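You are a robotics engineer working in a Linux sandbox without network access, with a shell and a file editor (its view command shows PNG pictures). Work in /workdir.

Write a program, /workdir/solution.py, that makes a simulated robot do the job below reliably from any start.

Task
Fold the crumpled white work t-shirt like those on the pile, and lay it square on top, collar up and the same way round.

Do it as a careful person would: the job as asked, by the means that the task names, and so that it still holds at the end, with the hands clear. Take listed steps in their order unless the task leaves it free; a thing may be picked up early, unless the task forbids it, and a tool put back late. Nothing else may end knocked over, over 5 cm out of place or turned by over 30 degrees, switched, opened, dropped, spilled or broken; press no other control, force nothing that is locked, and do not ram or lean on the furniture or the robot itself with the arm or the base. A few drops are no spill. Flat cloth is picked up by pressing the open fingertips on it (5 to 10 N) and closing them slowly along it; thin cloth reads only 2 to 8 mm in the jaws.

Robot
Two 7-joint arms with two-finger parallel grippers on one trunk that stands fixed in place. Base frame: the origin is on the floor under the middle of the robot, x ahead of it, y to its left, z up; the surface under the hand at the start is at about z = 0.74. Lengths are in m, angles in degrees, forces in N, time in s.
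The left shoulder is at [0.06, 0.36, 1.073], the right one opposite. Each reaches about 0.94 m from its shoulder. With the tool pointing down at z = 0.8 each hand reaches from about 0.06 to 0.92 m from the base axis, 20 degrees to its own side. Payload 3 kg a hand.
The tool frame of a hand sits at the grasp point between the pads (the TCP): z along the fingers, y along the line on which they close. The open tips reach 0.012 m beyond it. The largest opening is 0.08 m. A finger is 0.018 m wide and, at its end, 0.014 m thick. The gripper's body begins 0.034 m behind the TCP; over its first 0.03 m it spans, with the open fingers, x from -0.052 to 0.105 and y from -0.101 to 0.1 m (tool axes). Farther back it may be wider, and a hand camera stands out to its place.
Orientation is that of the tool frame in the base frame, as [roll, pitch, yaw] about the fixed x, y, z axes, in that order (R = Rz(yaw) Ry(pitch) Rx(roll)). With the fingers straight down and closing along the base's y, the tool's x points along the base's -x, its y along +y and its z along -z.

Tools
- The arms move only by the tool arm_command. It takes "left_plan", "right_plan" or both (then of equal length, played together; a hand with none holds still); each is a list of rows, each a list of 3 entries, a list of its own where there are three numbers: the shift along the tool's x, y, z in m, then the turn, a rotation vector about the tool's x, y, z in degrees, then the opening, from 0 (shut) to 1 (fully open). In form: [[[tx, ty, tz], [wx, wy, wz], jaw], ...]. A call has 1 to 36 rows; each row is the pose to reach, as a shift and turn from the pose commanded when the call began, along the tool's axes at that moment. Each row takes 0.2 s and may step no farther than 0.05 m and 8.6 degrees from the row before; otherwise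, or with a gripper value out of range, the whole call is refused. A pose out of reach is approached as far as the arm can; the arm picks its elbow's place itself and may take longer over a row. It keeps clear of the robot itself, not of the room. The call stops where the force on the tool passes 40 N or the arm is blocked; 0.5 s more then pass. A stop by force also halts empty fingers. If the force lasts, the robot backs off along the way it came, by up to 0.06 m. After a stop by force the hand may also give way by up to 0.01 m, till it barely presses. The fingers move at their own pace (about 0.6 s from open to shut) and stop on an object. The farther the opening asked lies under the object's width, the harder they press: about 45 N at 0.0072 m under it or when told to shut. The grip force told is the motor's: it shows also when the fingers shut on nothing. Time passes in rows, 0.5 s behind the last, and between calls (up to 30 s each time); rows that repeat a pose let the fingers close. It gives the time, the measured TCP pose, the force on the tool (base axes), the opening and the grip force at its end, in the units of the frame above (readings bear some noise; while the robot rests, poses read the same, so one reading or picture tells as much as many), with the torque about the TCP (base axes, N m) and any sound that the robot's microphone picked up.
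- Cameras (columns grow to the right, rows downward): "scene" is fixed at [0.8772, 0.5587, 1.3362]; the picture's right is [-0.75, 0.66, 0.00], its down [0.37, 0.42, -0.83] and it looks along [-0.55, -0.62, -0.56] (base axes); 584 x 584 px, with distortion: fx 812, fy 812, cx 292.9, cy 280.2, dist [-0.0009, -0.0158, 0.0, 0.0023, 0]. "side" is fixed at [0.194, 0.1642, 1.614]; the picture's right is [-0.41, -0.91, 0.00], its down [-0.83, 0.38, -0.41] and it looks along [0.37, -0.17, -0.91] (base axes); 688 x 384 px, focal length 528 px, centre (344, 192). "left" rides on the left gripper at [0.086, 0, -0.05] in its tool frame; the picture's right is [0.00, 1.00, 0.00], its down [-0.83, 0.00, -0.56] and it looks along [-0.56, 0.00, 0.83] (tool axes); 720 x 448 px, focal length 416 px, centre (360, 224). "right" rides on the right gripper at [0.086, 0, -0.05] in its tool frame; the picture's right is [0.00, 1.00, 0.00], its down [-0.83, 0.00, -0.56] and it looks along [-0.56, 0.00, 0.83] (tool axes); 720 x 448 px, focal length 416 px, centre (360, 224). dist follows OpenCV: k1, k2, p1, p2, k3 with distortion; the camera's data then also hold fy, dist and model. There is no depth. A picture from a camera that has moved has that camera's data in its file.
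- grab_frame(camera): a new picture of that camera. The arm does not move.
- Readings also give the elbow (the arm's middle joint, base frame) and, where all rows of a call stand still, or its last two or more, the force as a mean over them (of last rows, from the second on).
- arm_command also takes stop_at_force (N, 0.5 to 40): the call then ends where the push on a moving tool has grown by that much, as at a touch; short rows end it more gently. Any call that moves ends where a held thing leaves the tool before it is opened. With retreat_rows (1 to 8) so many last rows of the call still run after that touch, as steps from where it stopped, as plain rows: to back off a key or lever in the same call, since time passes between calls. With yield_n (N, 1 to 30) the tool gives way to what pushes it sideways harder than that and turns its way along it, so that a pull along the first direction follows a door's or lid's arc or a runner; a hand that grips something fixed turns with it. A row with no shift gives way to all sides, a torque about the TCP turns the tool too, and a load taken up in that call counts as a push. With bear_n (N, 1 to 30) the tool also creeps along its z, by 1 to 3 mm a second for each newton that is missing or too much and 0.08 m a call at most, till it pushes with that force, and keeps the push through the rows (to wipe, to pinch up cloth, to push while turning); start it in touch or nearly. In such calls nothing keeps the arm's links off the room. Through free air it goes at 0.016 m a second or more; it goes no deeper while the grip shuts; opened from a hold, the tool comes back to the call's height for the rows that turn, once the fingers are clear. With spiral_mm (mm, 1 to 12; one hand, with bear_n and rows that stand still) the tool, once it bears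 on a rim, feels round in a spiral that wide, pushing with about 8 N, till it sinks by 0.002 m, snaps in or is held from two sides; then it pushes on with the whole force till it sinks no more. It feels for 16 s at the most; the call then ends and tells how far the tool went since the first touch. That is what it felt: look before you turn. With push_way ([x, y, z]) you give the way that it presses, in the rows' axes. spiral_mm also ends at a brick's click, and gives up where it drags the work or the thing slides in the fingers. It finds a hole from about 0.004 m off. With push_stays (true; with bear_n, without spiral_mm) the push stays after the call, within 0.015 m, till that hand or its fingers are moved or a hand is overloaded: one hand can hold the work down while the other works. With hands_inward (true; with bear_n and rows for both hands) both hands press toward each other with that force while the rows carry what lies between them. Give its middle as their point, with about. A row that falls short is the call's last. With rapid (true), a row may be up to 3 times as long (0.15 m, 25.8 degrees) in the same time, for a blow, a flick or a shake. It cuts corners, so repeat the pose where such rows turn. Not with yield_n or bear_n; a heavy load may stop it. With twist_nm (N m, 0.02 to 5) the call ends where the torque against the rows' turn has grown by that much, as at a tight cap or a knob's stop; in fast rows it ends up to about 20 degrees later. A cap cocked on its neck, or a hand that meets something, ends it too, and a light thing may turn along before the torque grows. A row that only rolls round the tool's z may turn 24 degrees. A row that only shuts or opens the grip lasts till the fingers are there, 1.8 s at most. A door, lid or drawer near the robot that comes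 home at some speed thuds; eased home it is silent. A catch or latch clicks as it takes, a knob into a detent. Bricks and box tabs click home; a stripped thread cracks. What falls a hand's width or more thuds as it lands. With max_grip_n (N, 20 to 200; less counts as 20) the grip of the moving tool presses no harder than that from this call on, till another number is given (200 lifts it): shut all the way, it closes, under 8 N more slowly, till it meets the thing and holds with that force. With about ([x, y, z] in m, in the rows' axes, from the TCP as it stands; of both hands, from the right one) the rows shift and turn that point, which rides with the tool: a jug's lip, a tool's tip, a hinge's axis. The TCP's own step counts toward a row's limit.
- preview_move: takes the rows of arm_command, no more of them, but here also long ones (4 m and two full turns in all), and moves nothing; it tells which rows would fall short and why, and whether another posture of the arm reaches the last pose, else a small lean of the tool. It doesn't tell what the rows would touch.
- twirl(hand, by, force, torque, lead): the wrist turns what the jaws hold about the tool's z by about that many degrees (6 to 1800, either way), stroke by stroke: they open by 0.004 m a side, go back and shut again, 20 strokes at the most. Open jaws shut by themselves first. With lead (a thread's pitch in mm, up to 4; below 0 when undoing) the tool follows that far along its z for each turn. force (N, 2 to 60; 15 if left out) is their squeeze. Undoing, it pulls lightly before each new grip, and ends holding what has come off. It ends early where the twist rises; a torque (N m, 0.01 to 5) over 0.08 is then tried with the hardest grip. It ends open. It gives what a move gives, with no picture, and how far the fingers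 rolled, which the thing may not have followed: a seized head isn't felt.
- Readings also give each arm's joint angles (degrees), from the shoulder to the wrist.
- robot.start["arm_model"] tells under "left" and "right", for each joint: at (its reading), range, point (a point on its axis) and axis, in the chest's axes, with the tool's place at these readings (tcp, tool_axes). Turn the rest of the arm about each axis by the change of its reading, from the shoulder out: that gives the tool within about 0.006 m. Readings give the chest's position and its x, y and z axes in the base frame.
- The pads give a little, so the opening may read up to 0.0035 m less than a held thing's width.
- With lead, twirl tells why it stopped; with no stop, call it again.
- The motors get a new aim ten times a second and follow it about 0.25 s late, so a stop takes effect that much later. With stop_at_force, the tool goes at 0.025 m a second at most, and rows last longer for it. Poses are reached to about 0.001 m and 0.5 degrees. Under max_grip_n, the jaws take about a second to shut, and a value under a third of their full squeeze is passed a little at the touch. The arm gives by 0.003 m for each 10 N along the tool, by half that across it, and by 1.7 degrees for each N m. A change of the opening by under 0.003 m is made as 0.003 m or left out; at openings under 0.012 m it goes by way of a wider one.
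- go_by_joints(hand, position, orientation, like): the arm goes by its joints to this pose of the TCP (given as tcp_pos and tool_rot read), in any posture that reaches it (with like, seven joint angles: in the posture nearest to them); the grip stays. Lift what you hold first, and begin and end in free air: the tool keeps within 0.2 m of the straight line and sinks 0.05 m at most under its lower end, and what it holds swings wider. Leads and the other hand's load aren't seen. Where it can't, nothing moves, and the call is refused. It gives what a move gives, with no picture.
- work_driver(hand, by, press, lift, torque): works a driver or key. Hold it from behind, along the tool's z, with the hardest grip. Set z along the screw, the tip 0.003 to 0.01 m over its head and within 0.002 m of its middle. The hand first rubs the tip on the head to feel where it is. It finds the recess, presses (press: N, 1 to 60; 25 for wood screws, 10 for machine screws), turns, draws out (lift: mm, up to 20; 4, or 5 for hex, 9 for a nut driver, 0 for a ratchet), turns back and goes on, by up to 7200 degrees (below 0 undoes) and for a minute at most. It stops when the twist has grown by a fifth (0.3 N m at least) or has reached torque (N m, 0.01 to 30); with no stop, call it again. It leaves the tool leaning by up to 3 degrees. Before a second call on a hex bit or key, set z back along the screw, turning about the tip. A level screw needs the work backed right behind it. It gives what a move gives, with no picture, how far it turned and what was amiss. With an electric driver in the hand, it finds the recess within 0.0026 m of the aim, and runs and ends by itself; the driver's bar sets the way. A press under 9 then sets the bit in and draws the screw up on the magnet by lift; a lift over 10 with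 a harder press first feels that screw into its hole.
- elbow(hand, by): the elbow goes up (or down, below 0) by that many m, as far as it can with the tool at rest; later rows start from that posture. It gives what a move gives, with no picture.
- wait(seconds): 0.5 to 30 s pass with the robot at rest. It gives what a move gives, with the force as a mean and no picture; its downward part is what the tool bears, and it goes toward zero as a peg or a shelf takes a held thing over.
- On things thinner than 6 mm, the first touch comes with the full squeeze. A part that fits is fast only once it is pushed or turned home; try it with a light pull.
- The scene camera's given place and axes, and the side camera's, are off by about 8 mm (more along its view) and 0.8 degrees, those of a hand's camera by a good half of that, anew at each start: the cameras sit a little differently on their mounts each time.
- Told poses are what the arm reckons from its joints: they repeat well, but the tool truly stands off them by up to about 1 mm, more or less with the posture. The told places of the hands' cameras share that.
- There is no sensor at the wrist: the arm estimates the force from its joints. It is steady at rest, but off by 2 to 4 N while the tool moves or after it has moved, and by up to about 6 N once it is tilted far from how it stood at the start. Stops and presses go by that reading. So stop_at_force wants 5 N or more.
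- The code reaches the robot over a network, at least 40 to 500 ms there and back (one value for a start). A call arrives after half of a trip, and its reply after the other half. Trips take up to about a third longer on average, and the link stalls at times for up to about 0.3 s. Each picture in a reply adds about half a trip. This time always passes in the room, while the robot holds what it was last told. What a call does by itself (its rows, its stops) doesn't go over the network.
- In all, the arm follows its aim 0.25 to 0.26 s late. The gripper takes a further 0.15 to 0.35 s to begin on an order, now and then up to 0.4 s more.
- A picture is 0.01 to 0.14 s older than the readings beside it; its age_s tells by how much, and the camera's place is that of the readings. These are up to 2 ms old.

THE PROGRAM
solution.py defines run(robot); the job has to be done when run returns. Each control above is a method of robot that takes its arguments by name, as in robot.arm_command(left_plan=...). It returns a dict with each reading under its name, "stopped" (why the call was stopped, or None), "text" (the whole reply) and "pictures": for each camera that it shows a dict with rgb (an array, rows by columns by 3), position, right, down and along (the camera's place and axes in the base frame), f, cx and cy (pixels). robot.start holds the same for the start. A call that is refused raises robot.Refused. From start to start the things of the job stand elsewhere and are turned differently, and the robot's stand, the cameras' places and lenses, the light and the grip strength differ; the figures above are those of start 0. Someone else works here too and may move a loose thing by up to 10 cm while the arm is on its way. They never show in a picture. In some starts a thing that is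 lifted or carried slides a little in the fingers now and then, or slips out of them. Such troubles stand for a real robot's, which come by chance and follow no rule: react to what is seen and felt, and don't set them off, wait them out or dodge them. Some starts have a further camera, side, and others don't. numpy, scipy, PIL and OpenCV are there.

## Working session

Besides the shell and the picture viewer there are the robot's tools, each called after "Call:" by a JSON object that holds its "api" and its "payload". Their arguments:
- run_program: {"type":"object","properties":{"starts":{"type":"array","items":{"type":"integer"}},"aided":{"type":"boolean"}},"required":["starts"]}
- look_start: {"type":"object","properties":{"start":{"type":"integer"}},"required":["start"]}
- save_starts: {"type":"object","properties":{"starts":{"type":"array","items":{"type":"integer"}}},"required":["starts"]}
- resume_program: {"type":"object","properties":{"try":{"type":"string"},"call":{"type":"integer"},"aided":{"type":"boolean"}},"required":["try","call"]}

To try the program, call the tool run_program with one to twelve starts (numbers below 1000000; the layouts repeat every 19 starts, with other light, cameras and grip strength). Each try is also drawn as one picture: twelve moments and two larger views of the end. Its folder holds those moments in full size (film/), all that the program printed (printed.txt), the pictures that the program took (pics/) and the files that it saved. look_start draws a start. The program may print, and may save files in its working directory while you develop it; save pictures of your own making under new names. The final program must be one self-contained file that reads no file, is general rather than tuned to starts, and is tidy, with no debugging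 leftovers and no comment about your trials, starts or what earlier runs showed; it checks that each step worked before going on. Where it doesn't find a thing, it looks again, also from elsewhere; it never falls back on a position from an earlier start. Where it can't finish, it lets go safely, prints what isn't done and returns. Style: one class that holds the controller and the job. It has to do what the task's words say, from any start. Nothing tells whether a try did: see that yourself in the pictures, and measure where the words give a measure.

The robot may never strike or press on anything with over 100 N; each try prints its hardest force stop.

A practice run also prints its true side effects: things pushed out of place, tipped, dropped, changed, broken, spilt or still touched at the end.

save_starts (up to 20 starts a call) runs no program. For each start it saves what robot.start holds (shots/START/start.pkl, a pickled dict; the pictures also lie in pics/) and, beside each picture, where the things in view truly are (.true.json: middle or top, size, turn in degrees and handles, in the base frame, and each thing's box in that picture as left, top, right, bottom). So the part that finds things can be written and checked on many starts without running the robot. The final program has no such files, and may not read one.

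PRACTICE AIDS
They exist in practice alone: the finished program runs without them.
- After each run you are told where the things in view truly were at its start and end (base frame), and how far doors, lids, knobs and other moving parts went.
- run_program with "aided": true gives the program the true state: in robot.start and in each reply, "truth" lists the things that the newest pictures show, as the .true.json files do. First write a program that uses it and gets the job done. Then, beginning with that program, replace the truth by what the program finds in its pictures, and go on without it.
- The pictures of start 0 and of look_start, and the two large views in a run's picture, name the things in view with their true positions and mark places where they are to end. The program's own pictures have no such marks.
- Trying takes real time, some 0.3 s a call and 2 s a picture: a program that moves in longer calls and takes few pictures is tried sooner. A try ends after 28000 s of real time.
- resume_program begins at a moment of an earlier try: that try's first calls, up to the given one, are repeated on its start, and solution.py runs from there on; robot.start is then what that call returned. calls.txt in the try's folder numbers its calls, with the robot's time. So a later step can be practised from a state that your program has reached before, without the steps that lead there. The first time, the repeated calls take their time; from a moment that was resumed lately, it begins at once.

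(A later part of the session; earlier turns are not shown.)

```bash
cd /workdir && ls && cat base.py vis.py
```

```text
__pycache__
base.py
dry.py
exp.py
exp007.py
exp008.py
free.py
ids.py
kin.py
lay.py
log.txt
mock.py
mockx.py
pics
runs
shots
solution.py
start0
tools.py
v
vis.py
vo.py
vp.py
import time
import numpy as np
import cv2
from scipy.spatial.transform import Rotation as Rot

HANDS = ("left", "right")
DOWN = Rot.from_matrix(np.diag([-1.0, 1.0, -1.0]))
TABLE = 0.74
SHOULDER = {"left": np.array([0.06, 0.36, 1.073]), "right": np.array([0.06, -0.36, 1.073])}


def rotation(pose):
    """pose: x, y, z, yaw, lean of the fingertips toward x, toward y, jaw"""
    return Rot.from_rotvec([pose[5], -pose[4], 0], degrees=True) * Rot.from_euler("z", pose[3], degrees=True) * DOWN


def stretch(hand, pose):
    z = rotation(pose).apply([0, 0, 1])
    d = pose[:3] - 0.207 * z - SHOULDER[hand]
    along = d @ z
    return np.hypot(along, np.sqrt(max(d @ d - along ** 2, 0)) - 0.088)


def at(hand, x, y, h, yaw, jaw=np.nan, most=70, lean=(0, 0)):
    pose = np.array([x, y, TABLE + h, yaw, *lean, jaw], float)
    out = (pose[:3] - SHOULDER[hand])[:2]
    if out[0] < 0.35 and abs(out[1]) > 0.5:
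        out[0] = 0
    out /= np.linalg.norm(out)
    way = 1 if stretch(hand, pose) > 0.5 else -1
    for _ in range(90):
        if 0.24 < stretch(hand, pose) < 0.705 or np.linalg.norm(pose[4:6] + way * out) > most:
            break
        pose[4:6] += way * out
    return pose


def unit(deg):
    return np.array([np.cos(np.radians(deg)), np.sin(np.radians(deg))])


def note(*a):
    with open("log.txt", "a") as f:
        print(*a, file=f)


def jaw_to(j):
    return np.array([np.nan] * 6 + [j])


class Base:
    def __init__(self, robot):
        self.robot = robot
        self.state = robot.start
        self.aim = {}
        self.t0 = time.time()
        for h in HANDS:
            j = min(1.0, self.state[h + "_grip_width"] / 0.08)
            self.aim[h] = np.array([0, 0, 0, 90.0 if h == "right" else -90.0, 0, 0, j if j > 0.17 else 0.0])
            self.sync(h, True)

    def sync(self, h, force=False):
        a = self.aim[h]
        a[:3] = self.state[h + "_tcp_pos"]
        rot = Rot.from_euler("xyz", self.state[h + "_tool_rot"], degrees=True)
        if force or np.degrees((rot.inv() * rotation(a)).magnitude()) > 1.5:
            z = rot.apply([0, 0, 1])
            a[4:6] = z[:2] / max(np.hypot(*z[:2]), 1e-9) * np.degrees(np.arccos(np.clip(-z[2], -1, 1)))
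            rest = (rotation(a).inv() * rot).as_rotvec(degrees=True)
            a[3] -= rest[2]

    def log(self, tag):
        s = self.state
        note(f"[{s['time']:.1f} real {time.time()-self.t0:.0f}] {tag} {s['stopped'] or ''}",
              *[f"| {h[0]} {s[h+'_tcp_pos']} F={s[h+'_wrist_force']} w={s[h+'_grip_width']} g={s[h+'_grasp_force']} q={np.round(s[h+'_joint angles']).astype(int).tolist()}" for h in HANDS])

    def go(self, *legs, step=0.04, turn=8.0, tag="", **opt):
        hands = [h for h in HANDS if any(h in leg for leg in legs)]
        now = {h: self.aim[h].copy() for h in hands}
        rows = {h: [] for h in hands}
        for leg in legs:
            to = {h: np.where(np.isnan(leg.get(h, now[h])), now[h], leg.get(h, now[h])) for h in hands}
            n = leg.get("n", 1)
            for h in hands:
                d = to[h] - now[h]
                n = max(n, int(np.ceil(np.linalg.norm(d[:3]) / leg.get("step", step) - 1e-6)),
                        int(np.ceil((abs(d[3]) + np.linalg.norm(d[4:6])) / turn - 1e-6)))
            for h in hands:
                rows[h] += [now[h] + (to[h] - now[h]) * k / n for k in range(1, n + 1)]
            now = to
        for i in range(0, len(rows[hands[0]]), 36):
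            plans = {}
            for h in hands:
                inv = rotation(self.aim[h]).inv()
                plans[h + "_plan"] = [[inv.apply(r[:3] - self.aim[h][:3]).tolist(), (inv * rotation(r)).as_rotvec(degrees=True).tolist(), float(np.clip(r[6], 0, 1))]
                                      for r in rows[h][i:i + 36]]
            self.state = self.robot.arm_command(**plans, **opt)
            short = False
            for h in hands:
                self.aim[h] = rows[h][i:i + 36][-1].copy()
                want = self.aim[h][:3].copy()
                self.sync(h)
                if np.linalg.norm(want - self.aim[h][:3]) > 0.008: note("   SHORT", h, want.round(3).tolist(), self.aim[h].round(3).tolist(), self.state[h + "_joint angles"])
                short |= np.linalg.norm(want - self.aim[h][:3]) > 0.015
            self.log(tag)
            if short and "bear_n" not in opt: note("   TEXT", self.state["text"][:600].replace("\n", " "))
            if self.state["stopped"] or short:
                return False
        return True

    def snap(self, *cams):
        out = {}
        for c in cams:
            r = self.robot.grab_frame(camera=c)
            out[c] = r["pictures"][c]
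            for t in r.get("truth", []):
                if "work" in t["name"]:
                    self.truth = t
                    if c == cams[0]: note("   truth", {k: v for k, v in t.items() if k not in ("box", "name")})
        return out

    def shifted(self, h, d):
        p = self.aim[h].copy(); p[:3] += d; p[6] = np.nan
        return p

    def survey(self, yl=0.33, yr=-0.12):
        self.go({"left": at("left", 0.50, yl, 0.66, 0, 1, lean=(-16, 0)), "right": at("right", 0.50, yr, 0.66, 0, 1, lean=(-16, 0))}, step=0.12, turn=24, rapid=True, tag="survey")
        return self.snap("left", "right")

    def pinch(self, poses, force=7):
        """poses: hand -> pose just above the cloth, with the opening to start from"""
        high = {k: p + [0, 0, 0.085, 0, 0, 0, 0] for k, p in poses.items()}
        self.go(high, step=0.12, turn=24, rapid=True, tag="over")
        self.go(poses, step=0.03, tag="down")
        if any(self.aim[k][2] > p[2] + 0.02 for k, p in poses.items()): return False
        legs = [{**{k: jaw_to(p[6]) for k, p in poses.items()}, "n": 5}]
        legs += [{k: jaw_to(j * p[6]) for k, p in poses.items()} for j in (0.67, 0.36, 0)] + [{"n": 1}]
        self.go(*legs, bear_n=force, tag="pinch")
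        return True

    def release(self, hands=HANDS, jaw=0.4, away=None):
        self.go({k: jaw_to(jaw) for k in hands},
                {k: self.shifted(k, np.array([0, 0, 0.08]) + (0 if away is None else np.array(away[k]))) for k in hands}, step=0.03, tag="release")

CELL = 0.002
GRID_X = np.arange(0.1, 1.2, CELL)
GRID_Y = np.arange(-1.0, 1.0, CELL)


def to_pixels(pic, points):
    d = points - pic["position"]
    z = np.maximum(d @ pic["along"], 1e-3)
    return pic["cx"] + pic["f"] * (d @ pic["right"]) / z, pic["cy"] + pic["f"] * (d @ pic["down"]) / z


def greenness(pic):
    rgb = cv2.GaussianBlur(pic["rgb"].astype(np.float32), (0, 0), 1.0)
    g = (rgb[..., 1] - 0.75 * rgb[..., 0] - 0.25 * rgb[..., 2]) / (rgb.mean(-1) + 8)
    cut = 0.075
    for _ in range(4):
        part = g[:330:4, ::4]
        lo, hi = part[part < cut], part[part >= cut]
        if min(lo.size, hi.size) > 300:
            cut = np.clip((np.median(lo) + np.median(hi)) / 2, 0.03, 0.12)
    return g - cut


def table_map(pics, h=0.005):
    X, Y = np.meshgrid(GRID_X, GRID_Y, indexing="ij")
    P = np.stack([X, Y, np.full_like(X, TABLE + h)], -1)
    green = np.zeros(X.shape, bool); seen = green.copy()
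    for pic in pics:
        u, v = (a.astype(np.float32) for a in to_pixels(pic, P))
        H, W = pic["rgb"].shape[:2]
        ok = (u > 2) & (u < W - 3) & (v > 2) & (v < H - 3) & ((v < 328) | ((u > 275) & (u < 470)))
        green |= ok & (cv2.remap(greenness(pic), u, v, cv2.INTER_LINEAR) > 0)
        seen |= ok
    return green, seen


def blobs(pics, h=0.005):
    green, seen = table_map(pics, h)
    green = cv2.morphologyEx(green.astype(np.uint8), cv2.MORPH_OPEN, np.ones((3, 3), np.uint8)) > 0
    rows = np.flatnonzero(green.sum(1) > 40); cols = np.flatnonzero(green.sum(0) > 40)
    box = np.zeros_like(green); box[rows[0] + 2:rows[-1] - 2, cols[0] + 2:cols[-1] - 2] = True
    m = cv2.morphologyEx((box & seen & ~green).astype(np.uint8), cv2.MORPH_OPEN, np.ones((3, 3), np.uint8))
    n, lab, st, cen = cv2.connectedComponentsWithStats(m, connectivity=4)
    out = []
    for k in range(1, n):
        if st[k, 4] * CELL ** 2 > 0.02:
            i, j = np.nonzero(lab == k)
            out.append(np.c_[GRID_X[i], GRID_Y[j]])
    return sorted(out, key=lambda p: -p[:, 1].mean()), (GRID_X[rows[0]], GRID_X[rows[-1]], GRID_Y[cols[0]], GRID_Y[cols[-1]])
```

```bash
cd /workdir && cat exp.py dry.py
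```

```text
REF = np.array([[0.347, 0.364], [0.322, -0.059], [0.681, -0.191], [0.73, 0.374]])
def frame(b):
    t = [t for t in b.robot.start["truth"] if "work" in t["name"]][0]
    c = np.array(t["own_corners"])[:, :2]
    A = REF - REF.mean(0); B = c - c.mean(0)
    a = np.arctan2((A[:, 0] * B[:, 1] - A[:, 1] * B[:, 0]).sum(), (A * B).sum())
    R = np.array([[np.cos(a), -np.sin(a)], [np.sin(a), np.cos(a)]])
    return lambda x, y: R @ (np.array([x, y]) - REF.mean(0)) + c.mean(0), np.degrees(a)

def up(b, dz, hands=HANDS):
    return {k: b.shifted(k, [0, 0, dz]) for k in hands}

def look(b, yl=0.33, yr=-0.05, x=0.46):
    b.go({"left": at("left", x, yl, 0.66, 0, 1, lean=(-18, 0)), "right": at("right", x, yr, 0.66, 0, 1, lean=(-18, 0))}, step=0.12, turn=24, rapid=True, tag="survey")
    p = b.snap("left", "right")
    bl, table = blobs(p.values())
    return bl[0]


def strip_place(V, pile):
    if V["M"]:
        beta = V["M"] - 90
        c = np.array([min(0.64, pile[0] + 0.17), pile[1] + 0.5])
        return beta, c - 0.14 * unit(beta) - 0.335 * unit(beta + 90)
    beta = V["beta"]
    return beta, np.array([0.56, max(pile[1] + 0.19, -0.24)])

def z_lay(b, V, pile):
    T, a = frame(b)
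    S, H = T(0.712, V["sy"]), T(0.334, V["hy"])
    beta, B = strip_place(V, pile)
    if V["M"]:
        sh, hem = "left", "right"; yaw = {sh: beta - 270, hem: beta}; y0 = {hem: a + 90, sh: a - 180}
    else:
        sh, hem = "right", "left"; yaw = {sh: beta + 90, hem: beta - 180}; y0 = {hem: a - 90, sh: a + 180}
    p = at(sh, *S, 0.02, y0[sh], V["sjaw"], 35)
    if np.linalg.norm(p[4:6]) > 20: p[3] = np.sign(y0[sh]) * 180 + np.degrees(np.arctan2(p[5], p[4]))
    if not b.pinch({hem: at(hem, *H, 0.018, y0[hem], 0.55, 29), sh: p}): return None
    u, v = unit(beta), unit(beta + 90)
    def both(d, h, s, e=0, dh=0.015, lean=0):
        return {hem: at(hem, *(B + s * v + (d + e * V["dh"]) * u), h + dh + e * V["dh"], yaw[hem], lean=lean * u),
                sh: at(sh, *(B + (d + e * V["ds"]) * u), h + e * V["ds"], yaw[sh], lean=lean * u)}
    top = 0.55
    b.go(up(b, 0.1), both(0.06, top, 0.56), tag="lift")
    b.go(both(0.06, top, 0.635), step=0.02, tag="spread", stop_at_force=8)
    span = np.linalg.norm((b.aim["left"] - b.aim["right"])[:2]) - 0.008
    note("span", span)
    b.go(*[both(d, top, span) for d in (0.06, 0.01, 0.11, 0.11, -0.02, -0.02, 0.01)], step=0.14, turn=20, rapid=True, tag="shake")
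    W = 0.28
    b.go(both(2 * W - top, top, span), {"n": 3}, tag="back")
    L = V["lean"]
    b.go(both(W, W, span, 1), both(W, W - 0.005, span, 1), both(0.16, V["low"], span, 0, 0.005, L), both(0.1, 0.05, span, 0, 0.005, L), both(0, 0.028, span, 0, 0, L), step=0.03, tag="lay")
    b.release()
    return beta

def pair(c, phi, h, span, jaw=np.nan, most=70, splay=0, tip=0):
    """hands across the heading phi"""
    u = unit(phi - 90); t = tip * unit(phi)
    return {"left": at("left", *(c + u * span / 2), h, phi - 270, jaw, most, t - splay * u), "right": at("right", *(c - u * span / 2), h, phi - 90, jaw, most, t + splay * u)}

def elbows(b, hands=HANDS):
    for h in hands:
        try:
            b.state = b.robot.elbow(hand=h, by=0.2); b.log("elbow")
        except b.robot.Refused as e:
            note("elbow refused", e)

def rect(P, near):
    ang = cv2.minAreaRect(P.astype(np.float32))[2]
    return (ang - near + 45) % 90 - 45 + near

def find_cross(b, V, beta):
    P = look(b, 0.3, -0.08)
    th = rect(P, beta)
    u, v = unit(th), unit(th + 90)
    A, B = P @ u, P @ v
    b0 = B.min()
    note("strip", round(th, 1), "len %.3f" % (B.max() - b0), " ".join("%.2f:%.3f+%.3f" % (d, A[abs(B - b0 - d) < 0.004].min() - A.min(), np.ptp(A[abs(B - b0 - d) < 0.004])) for d in np.arange(0.06, 0.65, 0.08)))
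    s = A[abs(B - b0 - V["cross"]) < 0.01]
    return u * (s.min() + s.max()) / 2 + v * (b0 + V["cross"]), th + 90, np.ptp(s) - 2 * V["inset"]

def smooth(t):
    t = np.clip(t, 0, 1); return t * t * (3 - 2 * t)

def trail(H, L=0.35, mu=0.5):
    """how far behind the hands the collar drags"""
    l = L / 2
    for _ in range(30):
        a = mu * l; s = np.sqrt(H * H + 2 * a * H); l = (l + max(L - s, 0.005)) / 2
    return a * np.arcsinh(s / a) + l, l

def carry(b, V, pile, c, phi, span, dry=False):
    px, py = pile[:2]
    v = unit(phi); span += 0.003
    h1, H, sp = V["h1"], V["H"], V["splay"]
    c1 = c + V["fwd"] * v
    if not b.go(pair(c - V["back"] * v, phi, h1, span, splay=sp), pair(c1 - 0.06 * v, phi, h1, span, splay=sp), pair(c1, phi, H, span, splay=sp), step=0.025, tag="tuck"): return "tuck"
    if not dry: b.snap("scene")
    D, l = trail(H); d = D - l / 2
    f = c1 - d * v
    for to in (165, V["phi1"]):
        legs = []
        n = int(np.ceil((to - phi) / 6))
        for k in range(1, n + 1):
            a = phi + (to - phi) * k / n
            f = f + V["R"] * np.radians(to - phi) / n * unit(a)
            legs.append(pair(f + d * unit(a), a, H, span, splay=sp))
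        phi = to
        if not b.go(*legs, step=0.03, tag="turn"): return "turn"
        if to == 165 and "a" in V["elb"]: elbows(b)
    if not dry: b.snap("scene")
    def within(c, a, h, most, tip=0):
        for dy in np.arange(0, 0.3, 0.004):
            p = pair(c + [0, dy], a, h, span, most=most, splay=sp, tip=tip)
            if stretch("left", p["left"]) < 0.708: break
        if dy > 0.01: note("   shifted", round(dy, 3))
        return p
    f1 = np.array([px + 0.186 - l / 2 + V["run"] + 0.04, py + 0.24]); f2 = np.array([px + 0.186 - l / 2 + V["run"], py - V["over"]])
    legs = []
    for t in np.linspace(0, 1, 9)[1:]:
        a = phi + (V["phi2"] - phi) * smooth(2 * t - 1)
        legs.append(within(f + (f1 - f) * t + d * unit(a), a, H, 60))
    for t in np.linspace(0, 1, 9)[1:]:
        a = V["phi2"] + (180 - V["twist"] - V["phi2"]) * t
        legs.append(within(f1 + (f2 - f1) * t + d * unit(a), a, H + 0.035 * t, 60))
    if not b.go(*legs, step=0.03, tag="carry"): return "carry"
    if "b" in V["elb"]: elbows(b)
    if not dry: b.snap("scene")
    legs = []
    for t in np.linspace(0, 1, 8)[1:]:
        h = H + (0.03 - H) * t
        legs.append(within(np.array([px + 0.186 + V["run"] * (1 - t) - trail(h)[0] - 0.02 * t, py - V["over"] * (1 - t)]), 180 - V["twist"] * (1 - smooth(t)), h + 0.04, min(60, 30 + 220 * (h - 0.03)), V["tip"] * min(1, 2 * t)))
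    if not b.go(*legs, step=0.025, tag="lay"): return "lay"
    b.release(away={"left": [0.02, 0.04, 0.02], "right": [0.02, 0, 0.02]})

def pile_look(b, pile):
    b.go({"left": at("left", 0.45, -0.05, 0.3, -90), "right": at("right", 0.45, pile[1] - 0.1, 0.3, 60)}, step=0.1, turn=24, rapid=True, tag="away")
    b.go({"left": at("left", 0.5, 0.25, 0.4, -60), "right": at("right", pile[0] - 0.04, pile[1] + 0.02, 0.55, 0, 1, lean=(-22, 0))}, step=0.1, turn=24, rapid=True, tag="look")
    return b.snap("right")

D = dict(M=0, beta=10, sy=-0.004, hy=0.025, sjaw=0.55, ds=0.05, dh=-0.035, lean=0, low=0.09, inset=0.015, cross=0.365, force=7,
         h1=0.2, H=0.18, back=0.04, fwd=0.26, R=0.04, phi1=235, phi2=222, run=0.03, over=0.0, twist=0, splay=0, tip=0, elb="")
VARIANTS = {0.5774: dict(M=265), 0.5449: dict(M=270, h1=0.24, H=0.22, fwd=0.22, ds=0.03), 0.4613: dict(M=260, h1=0.17, H=0.13, fwd=0.3, sjaw=0.4), 0.6414: dict(M=255, twist=12, force=10),
            0.5956: dict(h1=0.24, H=0.22, fwd=0.22, ds=0.03), 0.5087: dict(force=10), 0.4928: dict(H=0.13, fwd=0.3, sjaw=0.4), 0.437: dict(phi1=260, run=0.08, twist=12, inset=0.01),
            0.5733: dict(phi1=215, phi2=210, R=0.0, force=10), 0.5036: dict(phi1=250, twist=12, over=0.02, sjaw=0.4), 0.4827: dict(h1=0.26, H=0.26, fwd=0.18, ds=0.02, dh=-0.05, inset=0.01), 0.5178: dict(h1=0.25, H=0.15, R=0.08, phi1=250, run=0.08, over=0.02, ds=0.03)}

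KEYS = [0.5774, 0.5956, 0.5449, 0.5087, 0.4928, 0.4613, 0.437, 0.5733, 0.4973, 0.5036, 0.4827, 0.5178]
OPTS = [dict(elb=e, splay=s, tip=t) for e in ("a", "ab", "") for s, t in ((0, 0), (0, 15), (10, 0), (10, 15))]
PILES = [(.419, -.394), (.419, -.444), (.419, -.494), (.419, -.544), (.469, -.594), (.469, -.544), (.569, -.494), (.469, -.394)]
LIKE = {"left": [4, -3, 3, 69, 3, 131, 8], "right": [26, 11, 6, 52, 10, 129, 37]}
def home(b):
    b.go({k: b.shifted(k, [0.08, 0.1 if k == "left" else 0, 0.1]) for k in HANDS}, tag="up")
    for k, y in (("left", 0.3), ("right", -0.08)):
        p = at(k, 0.46, y, 0.66, 0, 0, lean=(-18, 0))
        try:
            b.state = b.robot.go_by_joints(hand=k, position=p[:3].tolist(), orientation=rotation(p).as_euler("xyz", degrees=True).tolist(), like=LIKE[k])
            b.aim[k] = p; b.log("home")
        except b.robot.Refused as e:
            note("refused", e); b.go({k: p}, tag="home2")
def run(robot):
    b = Base(robot)
    o = OPTS[KEYS.index(robot.start["left_tcp_pos"][0])]
    V = {**D, **o}
    out = []
    for pile in PILES:
        note("PILE", pile)
        home(b)
        beta, B = strip_place(V, pile); c, phi, span = B + 0.14 * unit(beta) + 0.335 * unit(beta + 90), beta + 90, 0.245
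        b.go(pair(c, phi, 0.16, span, 0, 25), step=0.12, turn=24, rapid=True, tag="over")
        b.go(pair(c, phi, 0.08, span, 0, 25), tag="down")
        out.append(carry(b, V, pile, c, phi, span, True))
    note("RESULT", o, out)
```

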